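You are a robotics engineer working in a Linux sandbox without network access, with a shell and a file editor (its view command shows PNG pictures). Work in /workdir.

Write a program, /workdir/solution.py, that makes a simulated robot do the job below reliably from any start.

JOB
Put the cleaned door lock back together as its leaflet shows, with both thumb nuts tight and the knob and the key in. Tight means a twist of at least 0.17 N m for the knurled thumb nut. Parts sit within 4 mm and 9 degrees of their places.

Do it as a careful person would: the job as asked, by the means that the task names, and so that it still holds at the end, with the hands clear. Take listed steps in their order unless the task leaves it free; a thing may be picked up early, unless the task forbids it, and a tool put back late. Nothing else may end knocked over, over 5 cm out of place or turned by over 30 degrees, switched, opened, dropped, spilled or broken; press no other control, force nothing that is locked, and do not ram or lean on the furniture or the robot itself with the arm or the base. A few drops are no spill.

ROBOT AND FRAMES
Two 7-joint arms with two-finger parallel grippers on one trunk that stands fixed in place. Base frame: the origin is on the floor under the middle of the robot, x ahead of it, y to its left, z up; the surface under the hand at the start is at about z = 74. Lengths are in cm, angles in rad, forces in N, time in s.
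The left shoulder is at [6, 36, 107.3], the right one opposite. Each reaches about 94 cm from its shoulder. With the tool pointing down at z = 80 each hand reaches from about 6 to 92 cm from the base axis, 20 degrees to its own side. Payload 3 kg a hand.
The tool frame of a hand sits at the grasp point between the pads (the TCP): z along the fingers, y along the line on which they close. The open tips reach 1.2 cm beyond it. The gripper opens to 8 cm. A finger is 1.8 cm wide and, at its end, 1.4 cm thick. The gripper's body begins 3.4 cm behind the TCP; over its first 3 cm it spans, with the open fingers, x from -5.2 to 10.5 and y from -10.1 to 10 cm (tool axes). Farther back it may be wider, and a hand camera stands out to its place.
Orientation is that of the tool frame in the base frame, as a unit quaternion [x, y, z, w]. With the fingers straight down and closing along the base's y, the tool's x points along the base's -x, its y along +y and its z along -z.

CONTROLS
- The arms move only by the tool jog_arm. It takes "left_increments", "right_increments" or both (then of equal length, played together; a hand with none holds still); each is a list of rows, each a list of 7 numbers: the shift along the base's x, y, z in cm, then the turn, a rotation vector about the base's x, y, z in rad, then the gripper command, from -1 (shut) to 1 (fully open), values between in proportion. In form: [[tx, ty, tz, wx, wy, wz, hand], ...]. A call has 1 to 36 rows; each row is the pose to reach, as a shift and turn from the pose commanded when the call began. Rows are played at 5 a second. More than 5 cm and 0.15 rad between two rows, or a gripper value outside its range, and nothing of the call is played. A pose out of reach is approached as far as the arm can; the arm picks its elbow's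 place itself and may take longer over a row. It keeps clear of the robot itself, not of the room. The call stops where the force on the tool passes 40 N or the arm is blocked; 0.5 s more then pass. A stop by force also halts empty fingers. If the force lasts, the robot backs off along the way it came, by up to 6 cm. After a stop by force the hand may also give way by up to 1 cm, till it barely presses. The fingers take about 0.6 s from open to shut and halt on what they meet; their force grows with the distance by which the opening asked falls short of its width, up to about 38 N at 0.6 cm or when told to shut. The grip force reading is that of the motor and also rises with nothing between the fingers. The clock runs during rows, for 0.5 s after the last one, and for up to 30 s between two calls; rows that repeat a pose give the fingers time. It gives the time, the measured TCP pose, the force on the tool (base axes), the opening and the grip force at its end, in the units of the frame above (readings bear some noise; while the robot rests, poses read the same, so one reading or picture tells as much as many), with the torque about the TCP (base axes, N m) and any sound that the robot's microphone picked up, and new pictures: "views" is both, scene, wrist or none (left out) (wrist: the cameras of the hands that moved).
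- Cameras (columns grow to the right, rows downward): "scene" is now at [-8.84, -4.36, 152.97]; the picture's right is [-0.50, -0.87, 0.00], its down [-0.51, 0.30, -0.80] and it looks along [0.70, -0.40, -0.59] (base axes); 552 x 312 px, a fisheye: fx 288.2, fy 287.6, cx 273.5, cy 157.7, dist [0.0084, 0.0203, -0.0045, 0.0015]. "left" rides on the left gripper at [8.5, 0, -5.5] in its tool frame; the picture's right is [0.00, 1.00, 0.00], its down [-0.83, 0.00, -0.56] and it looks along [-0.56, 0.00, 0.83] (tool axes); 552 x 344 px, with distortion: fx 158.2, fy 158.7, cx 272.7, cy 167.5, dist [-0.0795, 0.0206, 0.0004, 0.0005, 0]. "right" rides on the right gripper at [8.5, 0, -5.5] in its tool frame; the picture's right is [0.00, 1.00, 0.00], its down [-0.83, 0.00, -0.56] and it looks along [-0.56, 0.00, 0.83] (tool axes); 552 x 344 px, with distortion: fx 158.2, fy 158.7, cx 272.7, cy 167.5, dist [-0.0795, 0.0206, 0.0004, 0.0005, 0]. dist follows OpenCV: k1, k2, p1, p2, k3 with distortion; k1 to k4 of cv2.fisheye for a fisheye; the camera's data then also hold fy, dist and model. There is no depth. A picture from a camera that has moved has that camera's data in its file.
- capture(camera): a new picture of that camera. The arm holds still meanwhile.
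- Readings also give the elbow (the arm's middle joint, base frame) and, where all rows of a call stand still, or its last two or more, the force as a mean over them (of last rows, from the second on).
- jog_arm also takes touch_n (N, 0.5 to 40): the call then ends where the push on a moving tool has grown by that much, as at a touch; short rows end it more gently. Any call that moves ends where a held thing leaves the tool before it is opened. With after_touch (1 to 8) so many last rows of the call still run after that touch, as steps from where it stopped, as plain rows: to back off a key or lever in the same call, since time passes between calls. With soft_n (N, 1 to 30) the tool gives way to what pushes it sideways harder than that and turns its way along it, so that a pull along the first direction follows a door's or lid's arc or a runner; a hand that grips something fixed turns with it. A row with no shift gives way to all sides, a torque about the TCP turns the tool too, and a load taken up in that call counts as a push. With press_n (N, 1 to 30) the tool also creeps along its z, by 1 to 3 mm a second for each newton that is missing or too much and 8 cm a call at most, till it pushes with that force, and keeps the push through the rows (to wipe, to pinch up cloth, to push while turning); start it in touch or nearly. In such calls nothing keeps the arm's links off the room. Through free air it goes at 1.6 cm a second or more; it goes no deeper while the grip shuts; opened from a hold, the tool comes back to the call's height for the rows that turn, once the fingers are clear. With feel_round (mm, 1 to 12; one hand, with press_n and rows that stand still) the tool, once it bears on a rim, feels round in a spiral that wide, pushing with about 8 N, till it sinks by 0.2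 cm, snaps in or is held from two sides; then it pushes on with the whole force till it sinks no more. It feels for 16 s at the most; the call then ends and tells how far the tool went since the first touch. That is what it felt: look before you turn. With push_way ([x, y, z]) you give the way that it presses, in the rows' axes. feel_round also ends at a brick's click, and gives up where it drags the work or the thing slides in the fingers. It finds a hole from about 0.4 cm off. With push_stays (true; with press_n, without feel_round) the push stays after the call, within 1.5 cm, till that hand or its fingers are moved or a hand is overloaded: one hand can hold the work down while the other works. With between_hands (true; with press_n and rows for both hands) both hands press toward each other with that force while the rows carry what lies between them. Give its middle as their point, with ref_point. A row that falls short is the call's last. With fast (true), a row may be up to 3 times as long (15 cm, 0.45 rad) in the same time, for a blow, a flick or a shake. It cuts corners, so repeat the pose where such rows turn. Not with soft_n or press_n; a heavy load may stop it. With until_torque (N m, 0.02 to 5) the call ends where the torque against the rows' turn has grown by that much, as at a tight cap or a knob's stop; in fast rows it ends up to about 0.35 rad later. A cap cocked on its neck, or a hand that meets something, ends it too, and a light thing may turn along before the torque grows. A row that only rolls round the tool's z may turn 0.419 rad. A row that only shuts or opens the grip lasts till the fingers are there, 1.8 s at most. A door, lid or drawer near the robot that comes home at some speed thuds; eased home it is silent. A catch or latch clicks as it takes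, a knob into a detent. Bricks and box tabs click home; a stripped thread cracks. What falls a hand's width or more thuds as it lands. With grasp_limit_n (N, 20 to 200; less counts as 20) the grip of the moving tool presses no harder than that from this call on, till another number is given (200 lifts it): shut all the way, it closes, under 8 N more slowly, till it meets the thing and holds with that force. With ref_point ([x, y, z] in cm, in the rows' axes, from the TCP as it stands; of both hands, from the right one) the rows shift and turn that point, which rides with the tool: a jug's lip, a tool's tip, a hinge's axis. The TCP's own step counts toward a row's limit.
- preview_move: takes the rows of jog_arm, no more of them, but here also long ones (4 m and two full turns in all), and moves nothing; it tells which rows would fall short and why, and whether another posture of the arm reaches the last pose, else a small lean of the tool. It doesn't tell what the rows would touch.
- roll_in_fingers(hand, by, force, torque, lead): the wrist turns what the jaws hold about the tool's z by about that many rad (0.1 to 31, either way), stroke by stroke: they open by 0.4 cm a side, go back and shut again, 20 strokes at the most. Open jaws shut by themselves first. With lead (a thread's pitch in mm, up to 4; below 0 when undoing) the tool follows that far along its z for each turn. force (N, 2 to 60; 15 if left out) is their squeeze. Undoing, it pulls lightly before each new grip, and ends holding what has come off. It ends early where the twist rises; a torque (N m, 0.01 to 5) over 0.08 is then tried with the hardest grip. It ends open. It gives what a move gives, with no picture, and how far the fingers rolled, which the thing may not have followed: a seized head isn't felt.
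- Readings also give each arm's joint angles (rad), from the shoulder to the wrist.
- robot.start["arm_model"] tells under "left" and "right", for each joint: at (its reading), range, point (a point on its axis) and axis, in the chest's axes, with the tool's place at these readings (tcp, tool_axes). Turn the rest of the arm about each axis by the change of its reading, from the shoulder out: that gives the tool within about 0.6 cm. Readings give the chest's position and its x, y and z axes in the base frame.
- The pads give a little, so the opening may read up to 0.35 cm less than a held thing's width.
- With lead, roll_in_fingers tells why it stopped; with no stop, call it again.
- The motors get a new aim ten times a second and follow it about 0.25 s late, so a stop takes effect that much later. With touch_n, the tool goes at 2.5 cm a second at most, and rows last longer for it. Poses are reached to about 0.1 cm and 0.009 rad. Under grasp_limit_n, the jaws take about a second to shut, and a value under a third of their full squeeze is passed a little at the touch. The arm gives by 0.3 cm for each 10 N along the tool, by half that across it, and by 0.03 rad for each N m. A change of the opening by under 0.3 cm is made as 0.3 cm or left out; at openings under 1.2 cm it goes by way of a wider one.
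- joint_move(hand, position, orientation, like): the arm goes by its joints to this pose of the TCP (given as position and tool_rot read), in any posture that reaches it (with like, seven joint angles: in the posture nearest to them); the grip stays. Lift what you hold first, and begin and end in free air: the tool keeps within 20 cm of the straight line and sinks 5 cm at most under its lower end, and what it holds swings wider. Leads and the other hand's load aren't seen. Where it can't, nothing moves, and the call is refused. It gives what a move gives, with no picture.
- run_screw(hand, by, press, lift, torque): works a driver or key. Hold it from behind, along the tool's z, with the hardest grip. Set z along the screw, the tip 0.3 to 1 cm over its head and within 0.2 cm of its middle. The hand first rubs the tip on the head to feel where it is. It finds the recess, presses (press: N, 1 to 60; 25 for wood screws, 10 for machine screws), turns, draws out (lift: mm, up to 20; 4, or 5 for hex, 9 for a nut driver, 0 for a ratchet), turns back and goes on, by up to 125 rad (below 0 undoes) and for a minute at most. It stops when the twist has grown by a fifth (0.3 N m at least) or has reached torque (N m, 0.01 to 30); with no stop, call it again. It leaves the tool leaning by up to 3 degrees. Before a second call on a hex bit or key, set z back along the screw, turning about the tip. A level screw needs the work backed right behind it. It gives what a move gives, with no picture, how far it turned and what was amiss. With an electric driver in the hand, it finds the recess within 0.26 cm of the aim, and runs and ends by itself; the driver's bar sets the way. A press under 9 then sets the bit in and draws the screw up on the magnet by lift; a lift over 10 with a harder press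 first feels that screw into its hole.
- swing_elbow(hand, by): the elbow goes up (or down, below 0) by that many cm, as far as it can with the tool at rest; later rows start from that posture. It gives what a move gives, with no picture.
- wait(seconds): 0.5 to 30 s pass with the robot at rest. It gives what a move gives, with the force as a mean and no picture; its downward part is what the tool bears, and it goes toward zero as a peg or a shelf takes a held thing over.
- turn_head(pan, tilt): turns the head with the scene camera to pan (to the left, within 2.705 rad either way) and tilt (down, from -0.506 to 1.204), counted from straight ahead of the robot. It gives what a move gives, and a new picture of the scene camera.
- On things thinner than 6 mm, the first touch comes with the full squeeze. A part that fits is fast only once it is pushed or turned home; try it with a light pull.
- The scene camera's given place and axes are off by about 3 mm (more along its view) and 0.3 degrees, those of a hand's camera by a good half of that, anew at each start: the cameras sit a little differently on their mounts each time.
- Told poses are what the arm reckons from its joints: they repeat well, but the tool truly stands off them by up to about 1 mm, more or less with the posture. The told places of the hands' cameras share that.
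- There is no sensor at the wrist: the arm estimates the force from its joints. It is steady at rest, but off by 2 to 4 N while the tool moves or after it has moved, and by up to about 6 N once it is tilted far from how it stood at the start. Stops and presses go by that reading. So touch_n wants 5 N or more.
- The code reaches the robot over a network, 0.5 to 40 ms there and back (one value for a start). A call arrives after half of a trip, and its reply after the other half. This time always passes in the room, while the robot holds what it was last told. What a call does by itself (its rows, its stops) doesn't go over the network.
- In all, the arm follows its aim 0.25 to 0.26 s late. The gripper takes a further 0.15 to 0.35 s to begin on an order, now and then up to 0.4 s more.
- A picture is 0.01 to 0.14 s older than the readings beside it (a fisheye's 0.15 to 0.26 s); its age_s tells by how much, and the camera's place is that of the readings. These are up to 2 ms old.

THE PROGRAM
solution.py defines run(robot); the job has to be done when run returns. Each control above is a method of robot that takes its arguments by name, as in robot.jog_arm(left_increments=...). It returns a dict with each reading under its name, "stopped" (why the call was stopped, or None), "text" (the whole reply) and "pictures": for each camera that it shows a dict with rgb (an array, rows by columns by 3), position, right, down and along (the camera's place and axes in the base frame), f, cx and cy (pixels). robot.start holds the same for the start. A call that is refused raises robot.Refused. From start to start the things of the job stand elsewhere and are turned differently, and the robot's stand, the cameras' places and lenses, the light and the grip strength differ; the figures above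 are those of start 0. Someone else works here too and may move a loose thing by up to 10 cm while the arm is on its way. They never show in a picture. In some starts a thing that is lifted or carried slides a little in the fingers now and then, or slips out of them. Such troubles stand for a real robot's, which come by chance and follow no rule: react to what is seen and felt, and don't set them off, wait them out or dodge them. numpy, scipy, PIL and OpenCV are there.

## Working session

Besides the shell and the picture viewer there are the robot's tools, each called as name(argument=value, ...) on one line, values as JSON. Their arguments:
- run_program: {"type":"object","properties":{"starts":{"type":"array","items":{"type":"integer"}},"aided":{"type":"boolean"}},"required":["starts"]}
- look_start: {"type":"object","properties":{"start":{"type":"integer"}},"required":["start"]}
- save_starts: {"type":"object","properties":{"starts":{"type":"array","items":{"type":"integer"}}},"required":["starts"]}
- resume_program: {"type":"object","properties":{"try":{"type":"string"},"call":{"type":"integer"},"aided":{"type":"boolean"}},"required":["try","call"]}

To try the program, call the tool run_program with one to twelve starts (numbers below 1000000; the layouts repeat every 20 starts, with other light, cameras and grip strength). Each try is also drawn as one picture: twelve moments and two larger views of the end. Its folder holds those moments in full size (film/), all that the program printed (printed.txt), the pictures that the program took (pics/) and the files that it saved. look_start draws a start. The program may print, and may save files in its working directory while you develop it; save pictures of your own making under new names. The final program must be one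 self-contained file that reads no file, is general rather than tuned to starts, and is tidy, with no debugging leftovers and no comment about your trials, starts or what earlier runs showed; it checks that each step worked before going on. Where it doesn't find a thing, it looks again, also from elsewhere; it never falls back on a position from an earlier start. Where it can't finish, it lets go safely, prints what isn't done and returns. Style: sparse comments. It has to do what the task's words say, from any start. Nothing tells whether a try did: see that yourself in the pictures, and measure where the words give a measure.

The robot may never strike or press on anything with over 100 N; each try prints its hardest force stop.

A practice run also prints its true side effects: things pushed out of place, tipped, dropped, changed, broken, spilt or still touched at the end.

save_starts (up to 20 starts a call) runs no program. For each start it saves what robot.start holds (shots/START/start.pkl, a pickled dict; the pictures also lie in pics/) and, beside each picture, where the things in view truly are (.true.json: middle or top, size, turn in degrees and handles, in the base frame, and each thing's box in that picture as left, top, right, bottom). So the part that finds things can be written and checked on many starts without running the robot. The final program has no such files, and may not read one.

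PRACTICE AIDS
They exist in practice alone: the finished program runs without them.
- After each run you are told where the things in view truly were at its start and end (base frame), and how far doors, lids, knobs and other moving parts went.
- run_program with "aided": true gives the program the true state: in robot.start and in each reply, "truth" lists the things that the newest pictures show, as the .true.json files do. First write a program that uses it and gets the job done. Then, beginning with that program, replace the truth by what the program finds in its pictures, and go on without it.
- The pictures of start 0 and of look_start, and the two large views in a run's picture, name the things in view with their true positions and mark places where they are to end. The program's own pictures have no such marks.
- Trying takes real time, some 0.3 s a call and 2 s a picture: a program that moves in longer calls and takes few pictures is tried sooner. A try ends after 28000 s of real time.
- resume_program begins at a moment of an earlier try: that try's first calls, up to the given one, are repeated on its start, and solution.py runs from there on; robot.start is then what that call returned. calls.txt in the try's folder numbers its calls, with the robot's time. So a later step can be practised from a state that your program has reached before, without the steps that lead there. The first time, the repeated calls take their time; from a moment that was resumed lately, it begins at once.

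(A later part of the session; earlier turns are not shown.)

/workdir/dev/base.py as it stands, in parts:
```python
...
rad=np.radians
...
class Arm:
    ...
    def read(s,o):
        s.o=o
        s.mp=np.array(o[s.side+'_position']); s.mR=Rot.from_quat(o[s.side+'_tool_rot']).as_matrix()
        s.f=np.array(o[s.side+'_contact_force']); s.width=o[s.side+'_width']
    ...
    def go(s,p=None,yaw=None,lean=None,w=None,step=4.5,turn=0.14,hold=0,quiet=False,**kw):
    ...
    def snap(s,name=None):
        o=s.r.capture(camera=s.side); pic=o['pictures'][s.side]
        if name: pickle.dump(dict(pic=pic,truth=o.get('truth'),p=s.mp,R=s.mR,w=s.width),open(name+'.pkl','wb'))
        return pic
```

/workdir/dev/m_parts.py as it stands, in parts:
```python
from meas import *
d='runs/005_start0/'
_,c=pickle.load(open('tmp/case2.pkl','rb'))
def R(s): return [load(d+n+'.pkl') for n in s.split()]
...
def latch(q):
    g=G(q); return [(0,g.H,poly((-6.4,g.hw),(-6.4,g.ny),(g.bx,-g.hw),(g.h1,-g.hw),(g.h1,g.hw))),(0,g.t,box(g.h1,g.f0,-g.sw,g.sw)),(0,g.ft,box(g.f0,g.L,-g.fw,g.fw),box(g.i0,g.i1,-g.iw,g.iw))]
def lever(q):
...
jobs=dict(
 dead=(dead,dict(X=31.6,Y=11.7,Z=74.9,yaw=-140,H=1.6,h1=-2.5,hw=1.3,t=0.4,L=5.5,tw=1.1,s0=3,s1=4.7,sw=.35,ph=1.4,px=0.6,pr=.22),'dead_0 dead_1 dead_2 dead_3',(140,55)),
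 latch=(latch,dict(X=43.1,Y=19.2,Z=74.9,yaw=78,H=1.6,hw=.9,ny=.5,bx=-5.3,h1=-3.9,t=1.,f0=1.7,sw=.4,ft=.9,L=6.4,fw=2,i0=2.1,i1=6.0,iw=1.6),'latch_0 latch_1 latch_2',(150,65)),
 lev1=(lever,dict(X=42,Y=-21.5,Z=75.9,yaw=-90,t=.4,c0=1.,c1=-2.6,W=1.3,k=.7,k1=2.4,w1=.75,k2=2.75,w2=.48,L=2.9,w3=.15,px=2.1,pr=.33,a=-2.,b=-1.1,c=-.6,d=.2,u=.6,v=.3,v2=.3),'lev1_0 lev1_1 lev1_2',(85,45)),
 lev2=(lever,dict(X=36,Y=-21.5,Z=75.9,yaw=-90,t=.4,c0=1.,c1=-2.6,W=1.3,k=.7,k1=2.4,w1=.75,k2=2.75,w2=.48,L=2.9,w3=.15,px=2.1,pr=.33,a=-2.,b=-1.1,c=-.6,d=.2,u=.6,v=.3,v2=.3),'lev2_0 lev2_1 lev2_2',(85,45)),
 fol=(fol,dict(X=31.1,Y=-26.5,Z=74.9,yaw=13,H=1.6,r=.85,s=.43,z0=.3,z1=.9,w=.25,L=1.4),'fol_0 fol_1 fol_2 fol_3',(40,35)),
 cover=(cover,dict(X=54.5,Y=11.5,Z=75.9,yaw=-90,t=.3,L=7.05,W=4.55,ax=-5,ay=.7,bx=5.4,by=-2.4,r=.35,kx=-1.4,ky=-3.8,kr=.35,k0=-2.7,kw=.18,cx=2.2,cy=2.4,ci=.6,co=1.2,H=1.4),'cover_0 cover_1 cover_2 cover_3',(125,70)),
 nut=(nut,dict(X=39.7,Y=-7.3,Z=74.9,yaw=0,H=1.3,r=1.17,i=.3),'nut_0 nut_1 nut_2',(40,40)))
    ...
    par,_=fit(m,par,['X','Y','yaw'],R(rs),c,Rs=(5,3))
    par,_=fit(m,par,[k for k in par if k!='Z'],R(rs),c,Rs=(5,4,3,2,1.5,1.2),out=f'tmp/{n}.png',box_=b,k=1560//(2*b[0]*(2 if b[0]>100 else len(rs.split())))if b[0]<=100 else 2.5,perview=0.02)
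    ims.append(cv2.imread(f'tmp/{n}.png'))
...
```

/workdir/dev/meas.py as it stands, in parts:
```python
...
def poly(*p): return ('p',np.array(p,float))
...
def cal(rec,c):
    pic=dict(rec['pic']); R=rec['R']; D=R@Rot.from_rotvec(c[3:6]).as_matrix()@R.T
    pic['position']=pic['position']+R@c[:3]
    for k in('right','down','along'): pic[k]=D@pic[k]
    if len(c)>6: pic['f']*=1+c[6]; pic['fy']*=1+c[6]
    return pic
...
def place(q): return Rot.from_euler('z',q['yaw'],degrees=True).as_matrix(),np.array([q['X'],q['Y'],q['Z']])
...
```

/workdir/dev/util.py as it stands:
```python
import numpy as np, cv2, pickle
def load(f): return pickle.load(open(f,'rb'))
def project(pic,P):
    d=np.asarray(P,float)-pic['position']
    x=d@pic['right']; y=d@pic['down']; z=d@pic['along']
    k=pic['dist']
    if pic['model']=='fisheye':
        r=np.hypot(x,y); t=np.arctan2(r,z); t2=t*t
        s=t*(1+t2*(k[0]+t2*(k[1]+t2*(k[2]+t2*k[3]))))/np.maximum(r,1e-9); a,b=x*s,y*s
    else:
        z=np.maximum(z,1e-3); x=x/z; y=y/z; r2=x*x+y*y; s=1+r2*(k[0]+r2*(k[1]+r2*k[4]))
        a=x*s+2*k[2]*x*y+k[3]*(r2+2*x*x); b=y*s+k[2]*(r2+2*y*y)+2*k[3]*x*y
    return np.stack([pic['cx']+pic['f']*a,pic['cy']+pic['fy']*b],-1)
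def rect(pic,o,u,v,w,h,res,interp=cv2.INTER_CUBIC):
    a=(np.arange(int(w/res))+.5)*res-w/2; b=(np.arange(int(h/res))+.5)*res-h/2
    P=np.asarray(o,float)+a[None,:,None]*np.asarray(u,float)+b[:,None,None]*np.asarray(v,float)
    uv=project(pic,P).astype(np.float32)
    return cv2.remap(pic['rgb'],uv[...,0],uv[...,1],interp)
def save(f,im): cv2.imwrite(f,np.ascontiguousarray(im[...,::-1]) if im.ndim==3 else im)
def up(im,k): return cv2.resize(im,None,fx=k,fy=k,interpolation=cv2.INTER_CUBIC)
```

View /workdir/tmp/b.png

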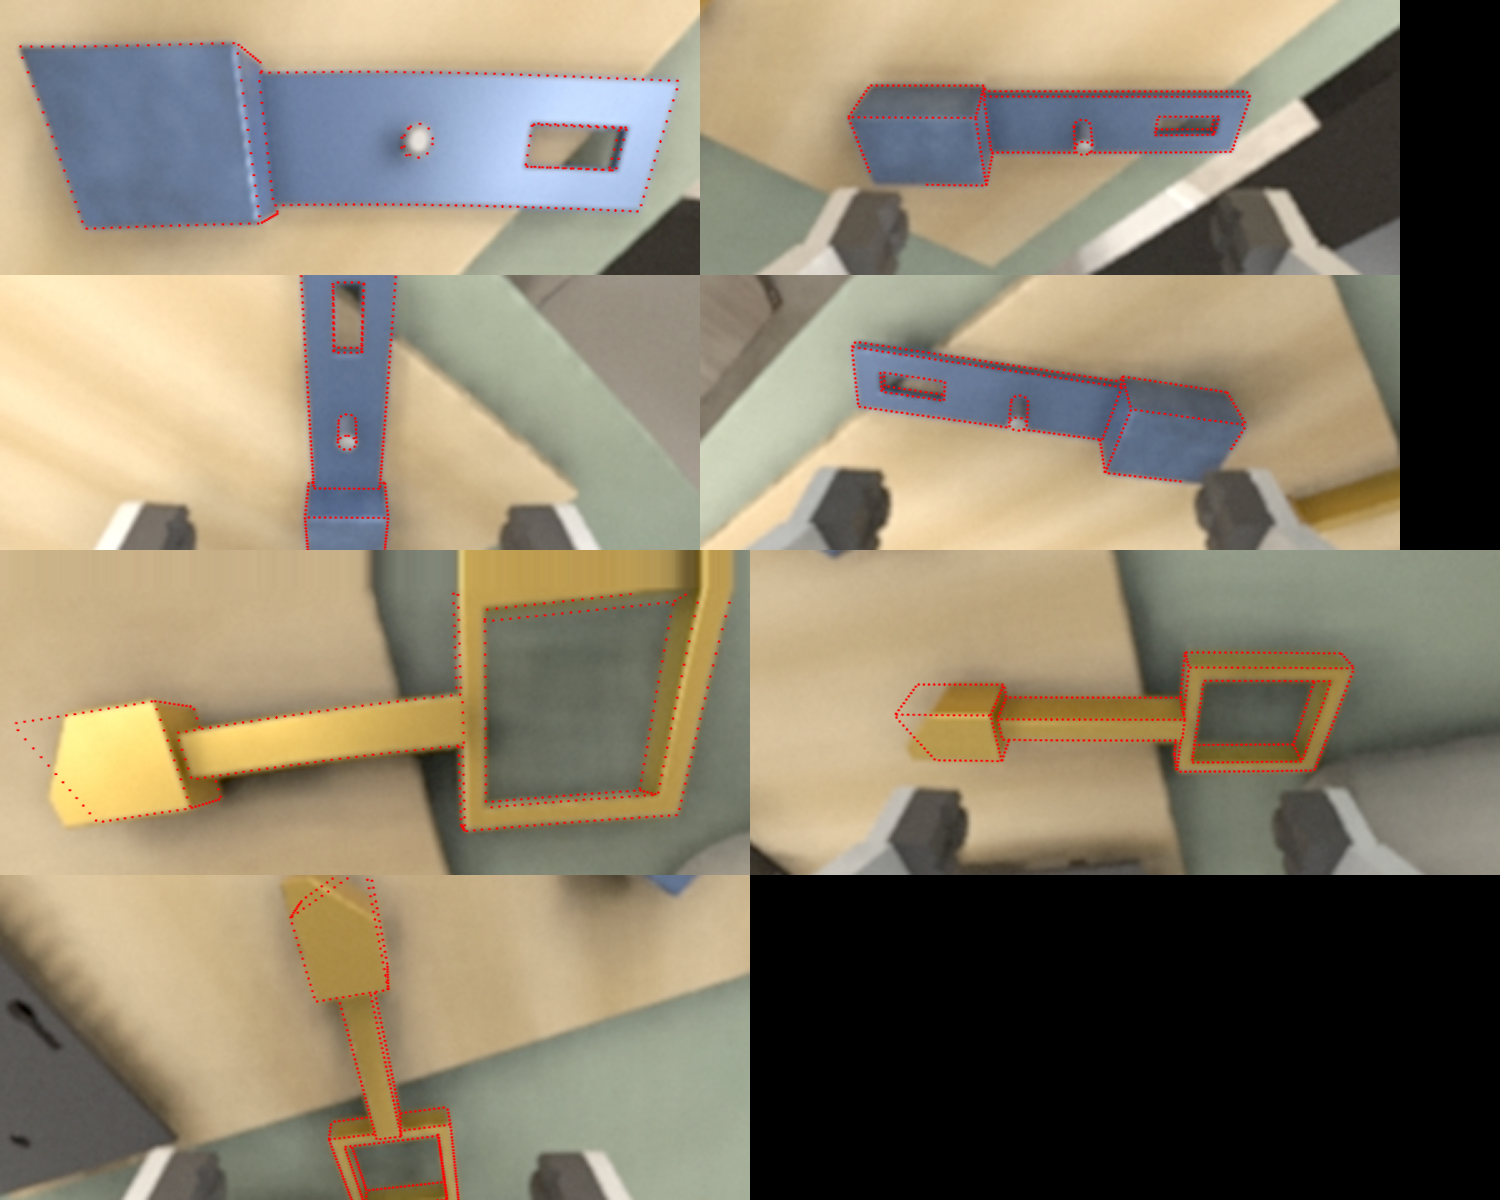

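View /workdir/tmp/a.png

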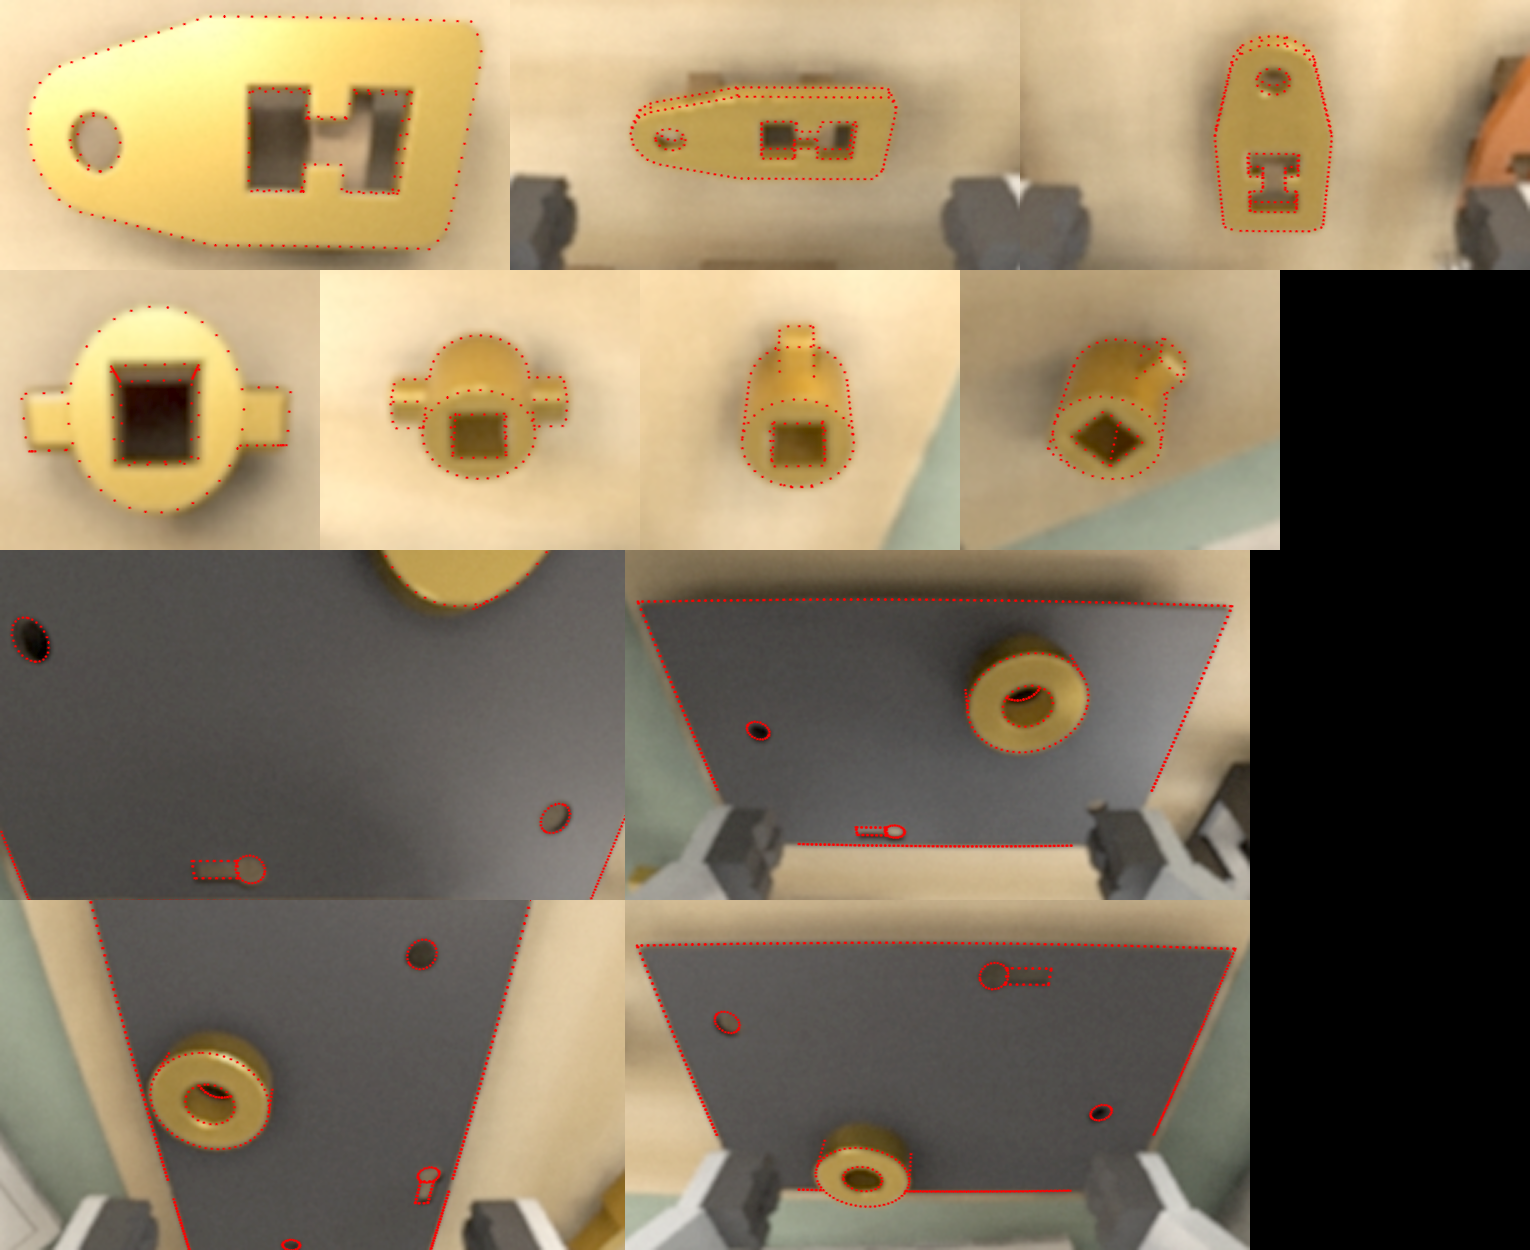

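```bash
cd /workdir; cat > dev/p_hand.py <<'E'
def run(robot):
    L=Arm(robot,'left'); A=Arm(robot,'right')
    def both(name):
        o=robot.capture(camera='left')
        pickle.dump(dict(pic=o['pictures']['left'],p=L.mp,R=L.mR,p2=A.mp,R2=A.mR,w2=A.width),open(name+'.pkl','wb'))
    A.go([50,-22,104],0,[0,0,0])
    lean=np.array([-rad(56),0,0])
    L.go([50,2,100],rad(-90),lean,hold=2)
    print(L.o['text'])
    L.go([50,-4,105],hold=2)
    for yaw in [0,45,90,180]:
        for w in [8,2,0]:
            A.go([50,-22,100],rad(yaw),w=w,hold=4); both(f'hand_{yaw}_{w}')
    A.go([50,-22,100],rad(0),w=8)
    for w in [8,6,4,3,2,1,0]:
        A.go(w=w,hold=5); A.snap(f'w{w}')
    L.go([50,12,100],0,[0,0,0])
    for w in [8,2,0]:
        L.go(w=w,hold=5); L.snap(f'lw{w}')
    A.go([50,-22,100],rad(0),w=8)
    robot.turn_head(pan=0.6,tilt=0.6); robot.turn_head(pan=1.6,tilt=0.6); robot.turn_head(pan=-0.1,tilt=0.95)
E
cat dev/base.py dev/p_hand.py > solution.py
```

```text
(no output)
```

run_program(starts=[0])

```text
start 0: the program ran to its end; ended at 70 s after 54 calls; force stops 0; side effects: none; picture: runs/006_start0/film.png
truly, at the start (base frame, cm): brass latch bolt middle [43.1, 19.2, 75.7], turned 78.0 degrees; brass follower middle [31.1, -26.5, 75.7], turned 13.0 degrees; coil spring middle [35.5, -16.0, 75.5], turned -153.0 degrees; blued dead bolt middle [31.6, 11.7, 75.7], turned -140.0 degrees; brass lever middle [42.0, -21.5, 76.1], turned -90.0 degrees; copper lever middle [36.0, -21.5, 76.1], turned -90.0 degrees; black lock cover middle [54.5, 11.5, 76.6], turned -90.0 degrees; brass door knob middle [57.6, -25.6, 78.1], turned -141.0 degrees; old door key middle [51.3, -29.1, 78.3], turned -90.0 degrees; knurled thumb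 nut middle [39.7, -7.3, 75.5], turned -69.0 degrees; knurled thumb nut middle [36.3, -31.7, 75.5], turned -105.0 degrees; scrap tray middle [34.9, -43.3, 75.1], turned -90.0 degrees; folded grey t-shirt middle [55.6, -46.3, 77.1], turned -89.0 degrees; folded grey t-shirt middle [55.4, -47.1, 75.0], turned -91.0 degrees; black lock case middle [48.0, -6.5, 76.4], turned -90.0 degrees; pale plywood board middle [45.0, -6.5, 75.9], turned -90.0 degrees
truly, at the end (base frame, cm): brass latch bolt middle [43.1, 19.2, 75.7], turned 78.0 degrees; brass follower middle [31.1, -26.5, 75.7], turned 13.0 degrees; coil spring middle [35.5, -16.0, 75.5], turned -153.0 degrees; blued dead bolt middle [31.6, 11.7, 75.7], turned -140.0 degrees; brass lever middle [42.0, -21.5, 76.1], turned -90.0 degrees; copper lever middle [36.0, -21.5, 76.1], turned -90.0 degrees; black lock cover middle [54.5, 11.5, 76.6], turned -90.0 degrees; brass door knob middle [57.6, -25.6, 78.1], turned -141.0 degrees; old door key middle [51.3, -29.1, 78.3], turned -90.0 degrees; knurled thumb nut middle [39.7, -7.3, 75.5], turned -69.0 degrees; knurled thumb nut middle [36.3, -31.7, 75.5], turned -105.0 degrees; black lock case middle [48.0, -6.5, 76.4], turned -90.0 degrees; pale plywood board middle [45.0, -6.5, 75.9], turned -90.0 degrees; folded grey t-shirt middle [55.6, -46.3, 77.1], turned -89.0 degrees; teal t-shirt middle [59.3, 36.3, 77.9], its own corners (two of the hem, then the upper outer ends) [[62.0, 32.1, 74.5], [58.3, 36.1, 74.5], [62.1, 47.8, 74.5], [62.9, 39.3, 74.5]], the middle of its top edge [61.4, 39.5, 80.2], 16% lying open; door lock leaflet middle [77.2, -1.6, 87.3], turned -84.0 degrees
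01  0.07] [-0.001  0.002  0.   ] w 2.01 f [ 3.3 -1.   0.5] None
go [ 50. -22. 100.] -> [ 50.03 -22.01 100.07] err [ 0.03 -0.01  0.07] [-0.001  0.002  0.   ] w 0.0 f [ 3.3 -1.   0.5] None
go [ 50. -22. 100.] -> [ 50.03 -22.01 100.08] err [ 0.03 -0.01  0.08] [-0.001  0.001 -0.003] w 7.99 f [ 1.2 -1.9 -0.2] None
go [ 50. -22. 100.] -> [ 50.03 -22.01 100.08] err [ 0.03 -0.01  0.08] [-0.001  0.001 -0.003] w 1.97 f [ 1.3 -1.9 -0.2] None
go [ 50. -22. 100.] -> [ 50.03 -22.01 100.08] err [ 0.03 -0.01  0.08] [-0.001  0.001 -0.003] w 0.0 f [ 1.3 -1.9 -0.2] None
go [ 50. -22. 100.] -> [ 50.06 -22.01 100.04] err [ 0.06 -0.01  0.04] [-0.    -0.004 -0.004] w 7.99 f [ 1.2 -1.8  0.6] None
go [ 50. -22. 100.] -> [ 50.06 -22.01 100.04] err [ 0.06 -0.01  0.04] [-0.    -0.004 -0.004] w 1.97 f [ 1.2 -1.7  0.6] None
go [ 50. -22. 100.] -> [ 50.06 -22.01 100.04] err [ 0.06 -0.01  0.04] [-0.    -0.004 -0.004] w 0.0 f [ 1.3 -1.7  0.6] None
go [ 50. -22. 100.] -> [ 50.04 -22.07  99.99] err [ 0.04 -0.07 -0.01] [ 0.004  0.002 -0.002] w 7.96 f [ 0.6 -2.5 -1.6] None
go [ 50. -22. 100.] -> [ 50.04 -22.07  99.98] err [ 0.04 -0.07 -0.02] [0.004 0.002 0.004] w 7.96 f [ 0.6 -2.5 -1.6] None
go [ 50. -22. 100.] -> [ 50.04 -22.07  99.98] err [ 0.04 -0.07 -0.02] [0.004 0.002 0.004] w 6.05 f [ 0.7 -2.4 -1.6] None
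go [ 50. -22. 100.] -> [ 50.04 -22.07  99.98] err [ 0.04 -0.07 -0.02] [0.004 0.002 0.004] w 4.05 f [ 0.6 -2.4 -1.6] None
go [ 50. -22. 100.] -> [ 50.04 -22.07  99.98] err [ 0.04 -0.07 -0.02] [0.004 0.002 0.004] w 3.03 f [ 0.6 -2.4 -1.6] None
go [ 50. -22. 100.] -> [ 50.04 -22.07  99.98] err [ 0.04 -0.07 -0.02] [0.004 0.002 0.004] w 2.04 f [ 0.6 -2.4 -1.6] None
go [ 50. -22. 100.] -> [ 50.04 -22.07  99.98] err [ 0.04 -0.07 -0.02] [0.004 0.002 0.004] w 1.05 f [ 0.6 -2.4 -1.6] None
go [ 50. -22. 100.] -> [ 50.04 -22.07  99.98] err [ 0.04 -0.07 -0.02] [0.004 0.002 0.004] w 0.0 f [ 0.6 -2.4 -1.6] None
go [ 50.  12. 100.] -> [ 49.98  12.03 100.02] err [-0.02  0.03  0.02] [0.002 0.002 0.004] w 7.99 f [-0.6  0.   0.6] None
go [ 50.  12. 100.] -> [ 49.98  12.   100.02] err [-0.02  0.    0.02] [0.    0.002 0.   ] w 7.99 f [-0.6  0.   0.6] None
go [ 50.  12. 100.] -> [ 49.98  12.   100.02] err [-0.02  0.    0.02] [0.    0.002 0.   ] w 2.01 f [-0.7 -0.1  0.5] None
go [ 50.  12. 100.] -> [ 49.98  12.   100.02] err [-0.02  0.    0.02] [0.    0.002 0.   ] w 0.0 f [-0.6  0.   0.5] None
go [ 50. -22. 100.] -> [ 50.04 -22.07  99.98] err [ 0.04 -0.07 -0.02] [0.004 0.002 0.004] w 7.96 f [1.2 0.2 0.1] None
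```

```bash
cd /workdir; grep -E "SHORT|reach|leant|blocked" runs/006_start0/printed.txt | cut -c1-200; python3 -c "
import sys; sys.path.insert(0,'dev')
from util import *
d='runs/006_start0/'
def grid(im,res,w,h):
    o=im.copy()
    for x in np.arange(-int(w/2),int(w/2)+1):
        u=int((x+w/2)/res); cv2.line(o,(u,0),(u,im.shape[0]),(255,60,60) if x==0 else (90,200,255),1); cv2.putText(im,str(x),(u+2,12),0,0.4,(255,255,0))
    for y in np.arange(-int(h/2),int(h/2)+1):
        v=int((h/2-y)/res); cv2.line(o,(0,v),(im.shape[1],v),(255,60,60) if y==-3 else (90,200,255),1); cv2.putText(im,str(y+3),(2,v-2),0,0.4,(255,255,0))
    return cv2.addWeighted(im,.8,o,.2,0)
ims=[]
for n in ['hand_90_8','hand_90_0','hand_0_2','hand_180_8']:
    r=load(d+n+'.pkl'); pic=r['pic']; print(pic['position'],pic['along'],r['p2'])
    ims.append(grid(rect(pic,r['p2']+[0,0,3],[-1,0,0],[0,0,-1],26,16,0.034),0.034,26,16))
save('tmp/a.png',np.vstack([np.hstack(ims[:2]),np.hstack(ims[2:])]))
def c(n): return up(load(d+n+'.pkl')['pic']['rgb'][190:300,170:380],3.5)
save('tmp/b.png',np.vstack([np.hstack([c('w8'),c('w4')]),np.hstack([c('w2'),c('w0')])]))
"; ls runs/006_start0/pics | grep scene
```

```text
[ 50.05   5.4  101.06] [ 0.     -1.      0.0051] [ 50.03 -22.01 100.08]
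[ 50.05   5.4  101.06] [ 0.     -1.      0.0051] [ 50.03 -22.01 100.08]
[ 50.05   5.4  101.06] [ 0.     -1.      0.0051] [ 50.03 -21.99 100.07]
[ 50.05   5.4  101.06] [ 0.     -1.      0.0051] [ 50.06 -22.01 100.04]
000_scene.json
000_scene.png
062_scene.json
062_scene.png
063_scene.json
063_scene.png
064_scene.json
064_scene.png
```

View /workdir/tmp/a.png

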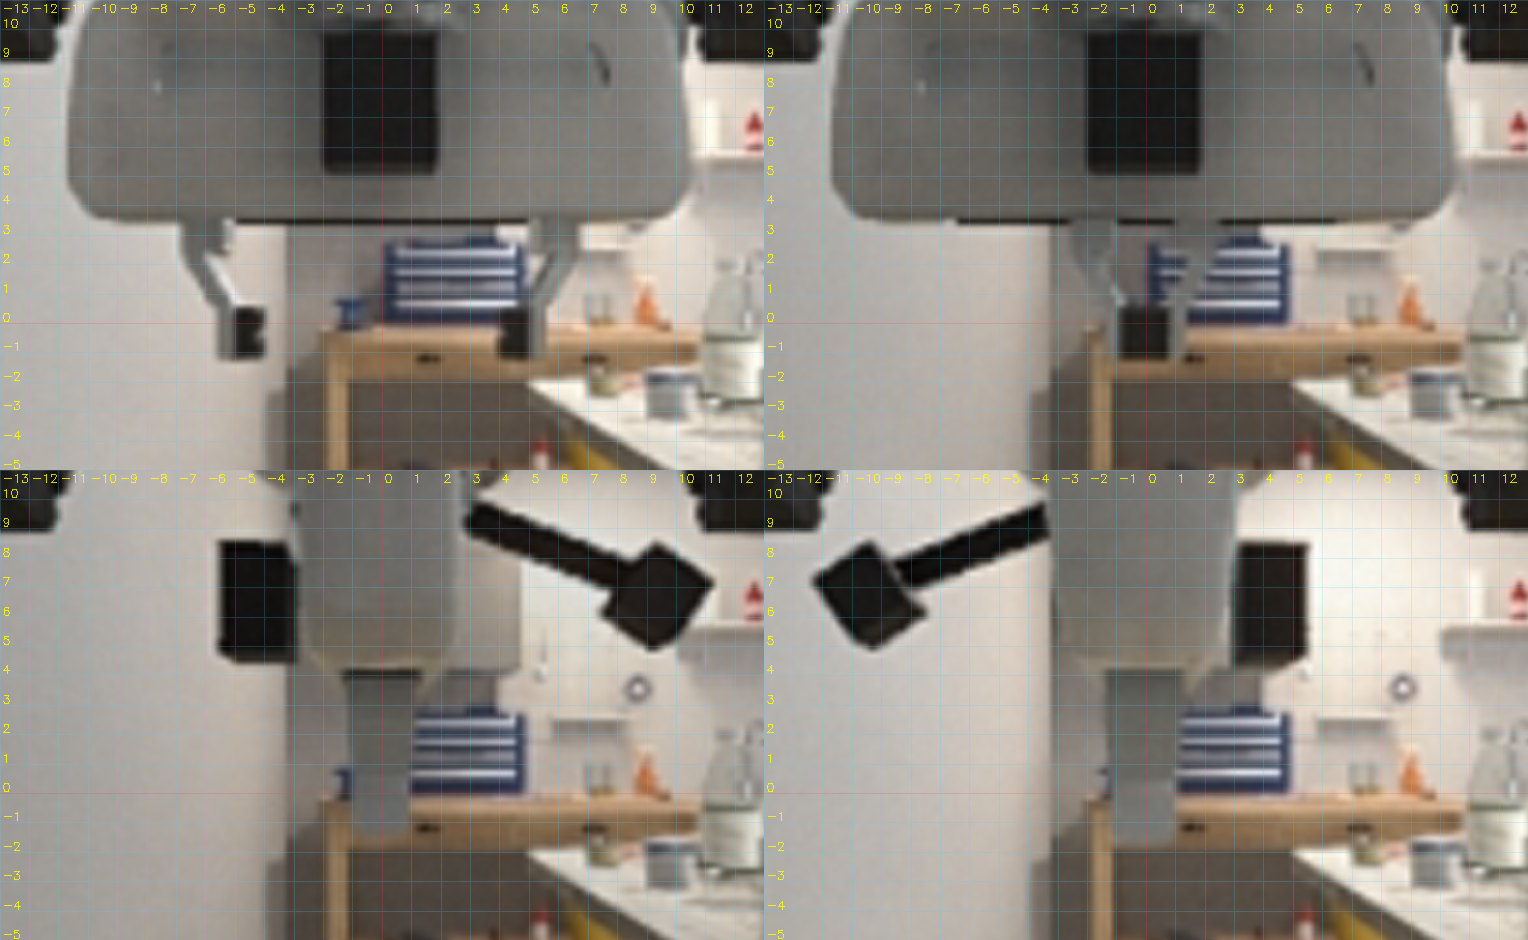

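View /workdir/tmp/b.png

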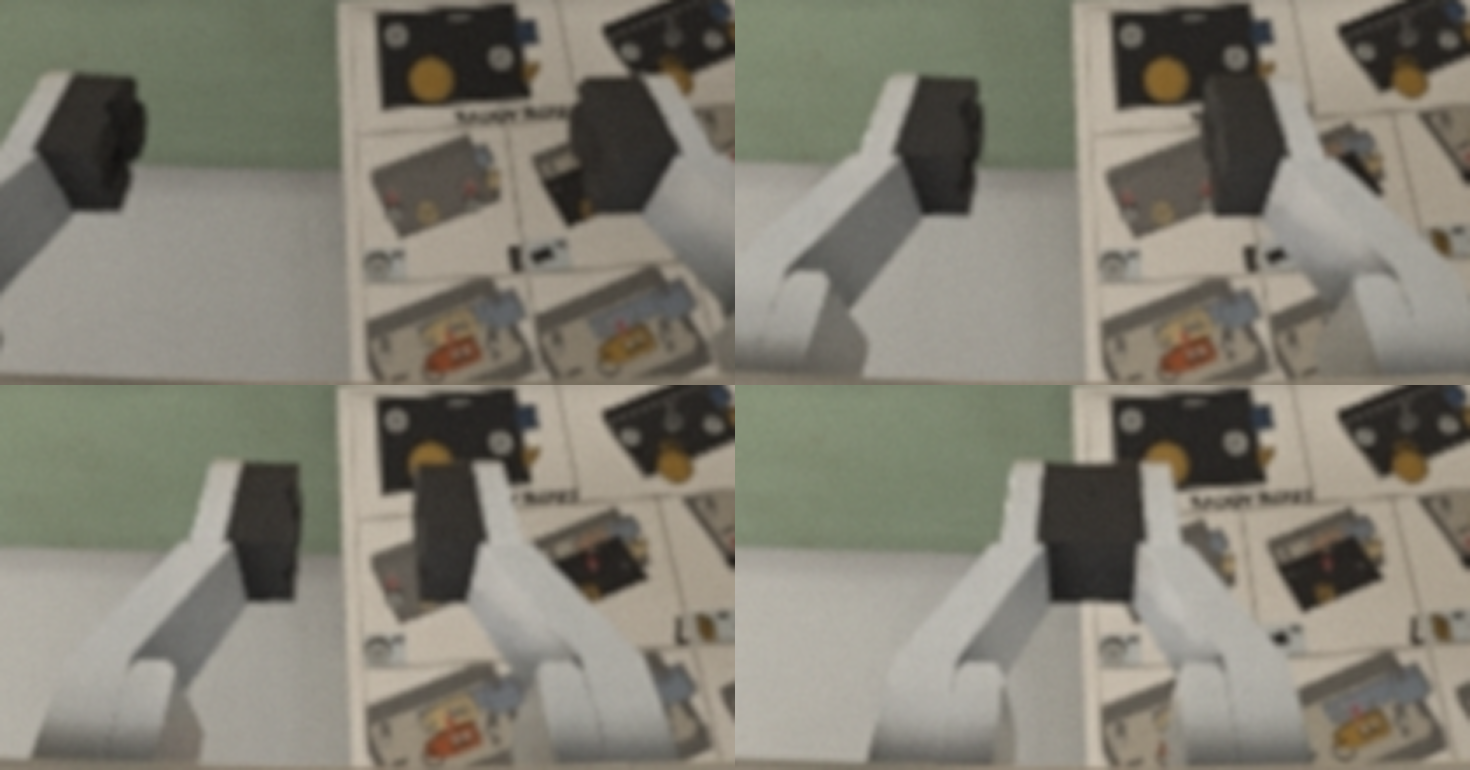

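```bash
cd /workdir
python3 - <<'E'
import re
s=open('dev/m_parts.py').read()
s=s.replace("poly((-6.4,g.hw),(-6.4,g.ny),(g.bx,-g.hw),(g.h1,-g.hw),(g.h1,g.hw))","poly((-6.4,-g.hw),(-6.4,-g.ny),(g.bx,g.hw),(g.h1,g.hw),(g.h1,-g.hw))")
s=s.replace("[k for k in par if k!='Z'],R(rs),c,Rs=(5,4,3,2,1.5,1.2)","[k for k in par if k not in ('H',) and not(n.startswith('lev') and k=='t')],R(rs),c,Rs=(4,3,2,1.5,1.2)")
s=s.replace("h1=-2.5,hw=1.3,t=0.4","h1=-2.15,hw=1.3,t=0.4").replace("ny=.5,bx=-5.3,h1=-3.9","ny=.45,bx=-5.2,h1=-3.7").replace("co=1.2,H=1.4","co=1.42,H=1.4").replace("Z=75.9,yaw=-90,t=.3,L=7.05","Z=75.8,yaw=-90,t=.3,L=7.05").replace("fol_2 fol_3","fol_2")
s=s.replace("c0=1.,c1=-2.6,W=1.3,k=.7,k1=2.4,w1=.75,k2=2.75,w2=.48,L=2.9,w3=.15,px=2.1,pr=.33,a=-2.,b=-1.1,c=-.6,d=.2","c0=1.,c1=-2.7,W=1.3,k=.5,k1=2.3,w1=.8,k2=2.65,w2=.6,L=2.9,w3=.18,px=2.0,pr=.33,a=-2.1,b=-1.3,c=-.8,d=0.")
open('dev/m_parts.py','w').write(s)
E
python3 dev/m_parts.py dead latch lev1 lev2 fol cover nut | grep -v "{'X': [-0-9.]*, 'Y': [-0-9.]*, 'yaw': [-0-9.]*}"| sed 's/cam.*//'
python3 - <<'E'
import sys; sys.path.insert(0,'dev')
from meas import *
_,c=pickle.load(open('tmp/case2.pkl','rb'))
def grid(im,res,w,h,o=(0,0)):
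    g=im.copy()
    for x in np.arange(-int(w/2),int(w/2)+1):
        u=int((x+w/2)/res); cv2.line(g,(u,0),(u,im.shape[0]),(255,60,60) if x==0 else (90,200,255),1); cv2.putText(im,str(x+o[0]),(u+2,12),0,0.4,(255,0,0))
    for y in np.arange(-int(h/2),int(h/2)+1):
        v=int((h/2-y)/res); cv2.line(g,(0,v),(im.shape[1],v),(90,200,255),1); cv2.putText(im,str(y+o[1]),(2,v-2),0,0.4,(255,0,0))
    return cv2.addWeighted(im,.75,g,.25,0)
d='runs/005_start0/'
def side(n,xy):
    pic=cal(load(d+n+'.pkl'),c); v=np.array(xy)-pic['position'][:2]; v/=np.hypot(*v)
    return grid(rect(pic,[*xy,74.85+4],[v[1],-v[0],0],[0,0,-1],6,9,0.0165),0.0165,6,9,(0,4))
a=np.hstack([side('knob_1',(57.68,-25.55)),side('key_2',(57.68,-25.55)),side('key_2',(51.3,-29.05)),side('case_o2',(57.68,-25.55))])
r=load('runs/003_start1/leaf_2_-15.pkl')['pic']
b=up(r['rgb'][::-1,::-1][130:330,130:440],3.3)
b=np.pad(b,((0,0),(0,a.shape[1]-b.shape[1]),(0,0)))
save('tmp/a.png',np.vstack([a,b]))
E
```

```text
dead
median res 0.139 {'X': 31.645, 'Y': 11.649, 'Z': 74.92, 'yaw': -140.157, 'h1': -2.266, 'hw': 1.256, 't': 0.278, 'L': 5.388, 'tw': 1.086, 's0': 2.801, 's1': 4.643, 'sw': 0.362, 'ph': 1.219, 'px': 0.584, 'pr': 0.249} 
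dv max 0.036
latch
median res 0.182 {'X': 43.19, 'Y': 19.348, 'Z': 74.892, 'yaw': 77.973, 'hw': 0.868, 'ny': 0.347, 'bx': -5.331, 'h1': -3.665, 't': 1.066, 'f0': 1.764, 'sw': 0.403, 'ft': 0.815, 'L': 6.366, 'fw': 2.023, 'i0': 2.202, 'i1': 5.827, 'iw': 1.591} 
dv max 0.009
lev1
median res 0.183 {'X': 42.1, 'Y': -21.494, 'Z': 75.809, 'yaw': -90.08, 'c0': 0.963, 'c1': -2.742, 'W': 1.263, 'k': 0.424, 'k1': 2.305, 'w1': 0.805, 'k2': 2.572, 'w2': 0.617, 'L': 2.794, 'w3': 0.236, 'px': 1.939, 'pr': 0.329, 'a': -2.13, 'b': -1.335, 'c': -0.82, 'd': -0.072, 'u': 0.571, 'v': 0.294, 'v2': 0.245} 
dv max 0.129
lev2
median res 0.158 {'X': 36.098, 'Y': -21.478, 'Z': 75.871, 'yaw': -89.953, 'c0': 0.971, 'c1': -2.728, 'W': 1.259, 'k': 0.462, 'k1': 2.256, 'w1': 0.819, 'k2': 2.588, 'w2': 0.64, 'L': 2.826, 'w3': 0.196, 'px': 1.959, 'pr': 0.331, 'a': -2.102, 'b': -1.327, 'c': -0.825, 'd': -0.051, 'u': 0.57, 'v': 0.319, 'v2': 0.249} 
dv max 0.034
fol
median res 0.177 {'X': 31.19, 'Y': -26.452, 'Z': 74.857, 'yaw': 14.433, 'r': 0.807, 's': 0.398, 'z0': 0.396, 'z1': 1.042, 'w': 0.247, 'L': 1.329} 
dv max 0.281
cover
median res 0.135 {'X': 54.595, 'Y': 11.569, 'Z': 75.847, 'yaw': -90.006, 't': 0.274, 'L': 7.035, 'W': 4.514, 'ax': -5.031, 'ay': 0.7, 'bx': 5.436, 'by': -2.4, 'r': 0.316, 'kx': -1.41, 'ky': -3.813, 'kr': 0.394, 'k0': -2.686, 'kw': 0.242, 'cx': 2.189, 'cy': 2.371, 'ci': 0.55, 'co': 1.389} 
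dv max 0.024
nut
median res 0.115 {'X': 39.78, 'Y': -7.239, 'Z': 74.869, 'yaw': -0.04, 'r': 1.159, 'i': 0.272} 
dv max 0.01
```

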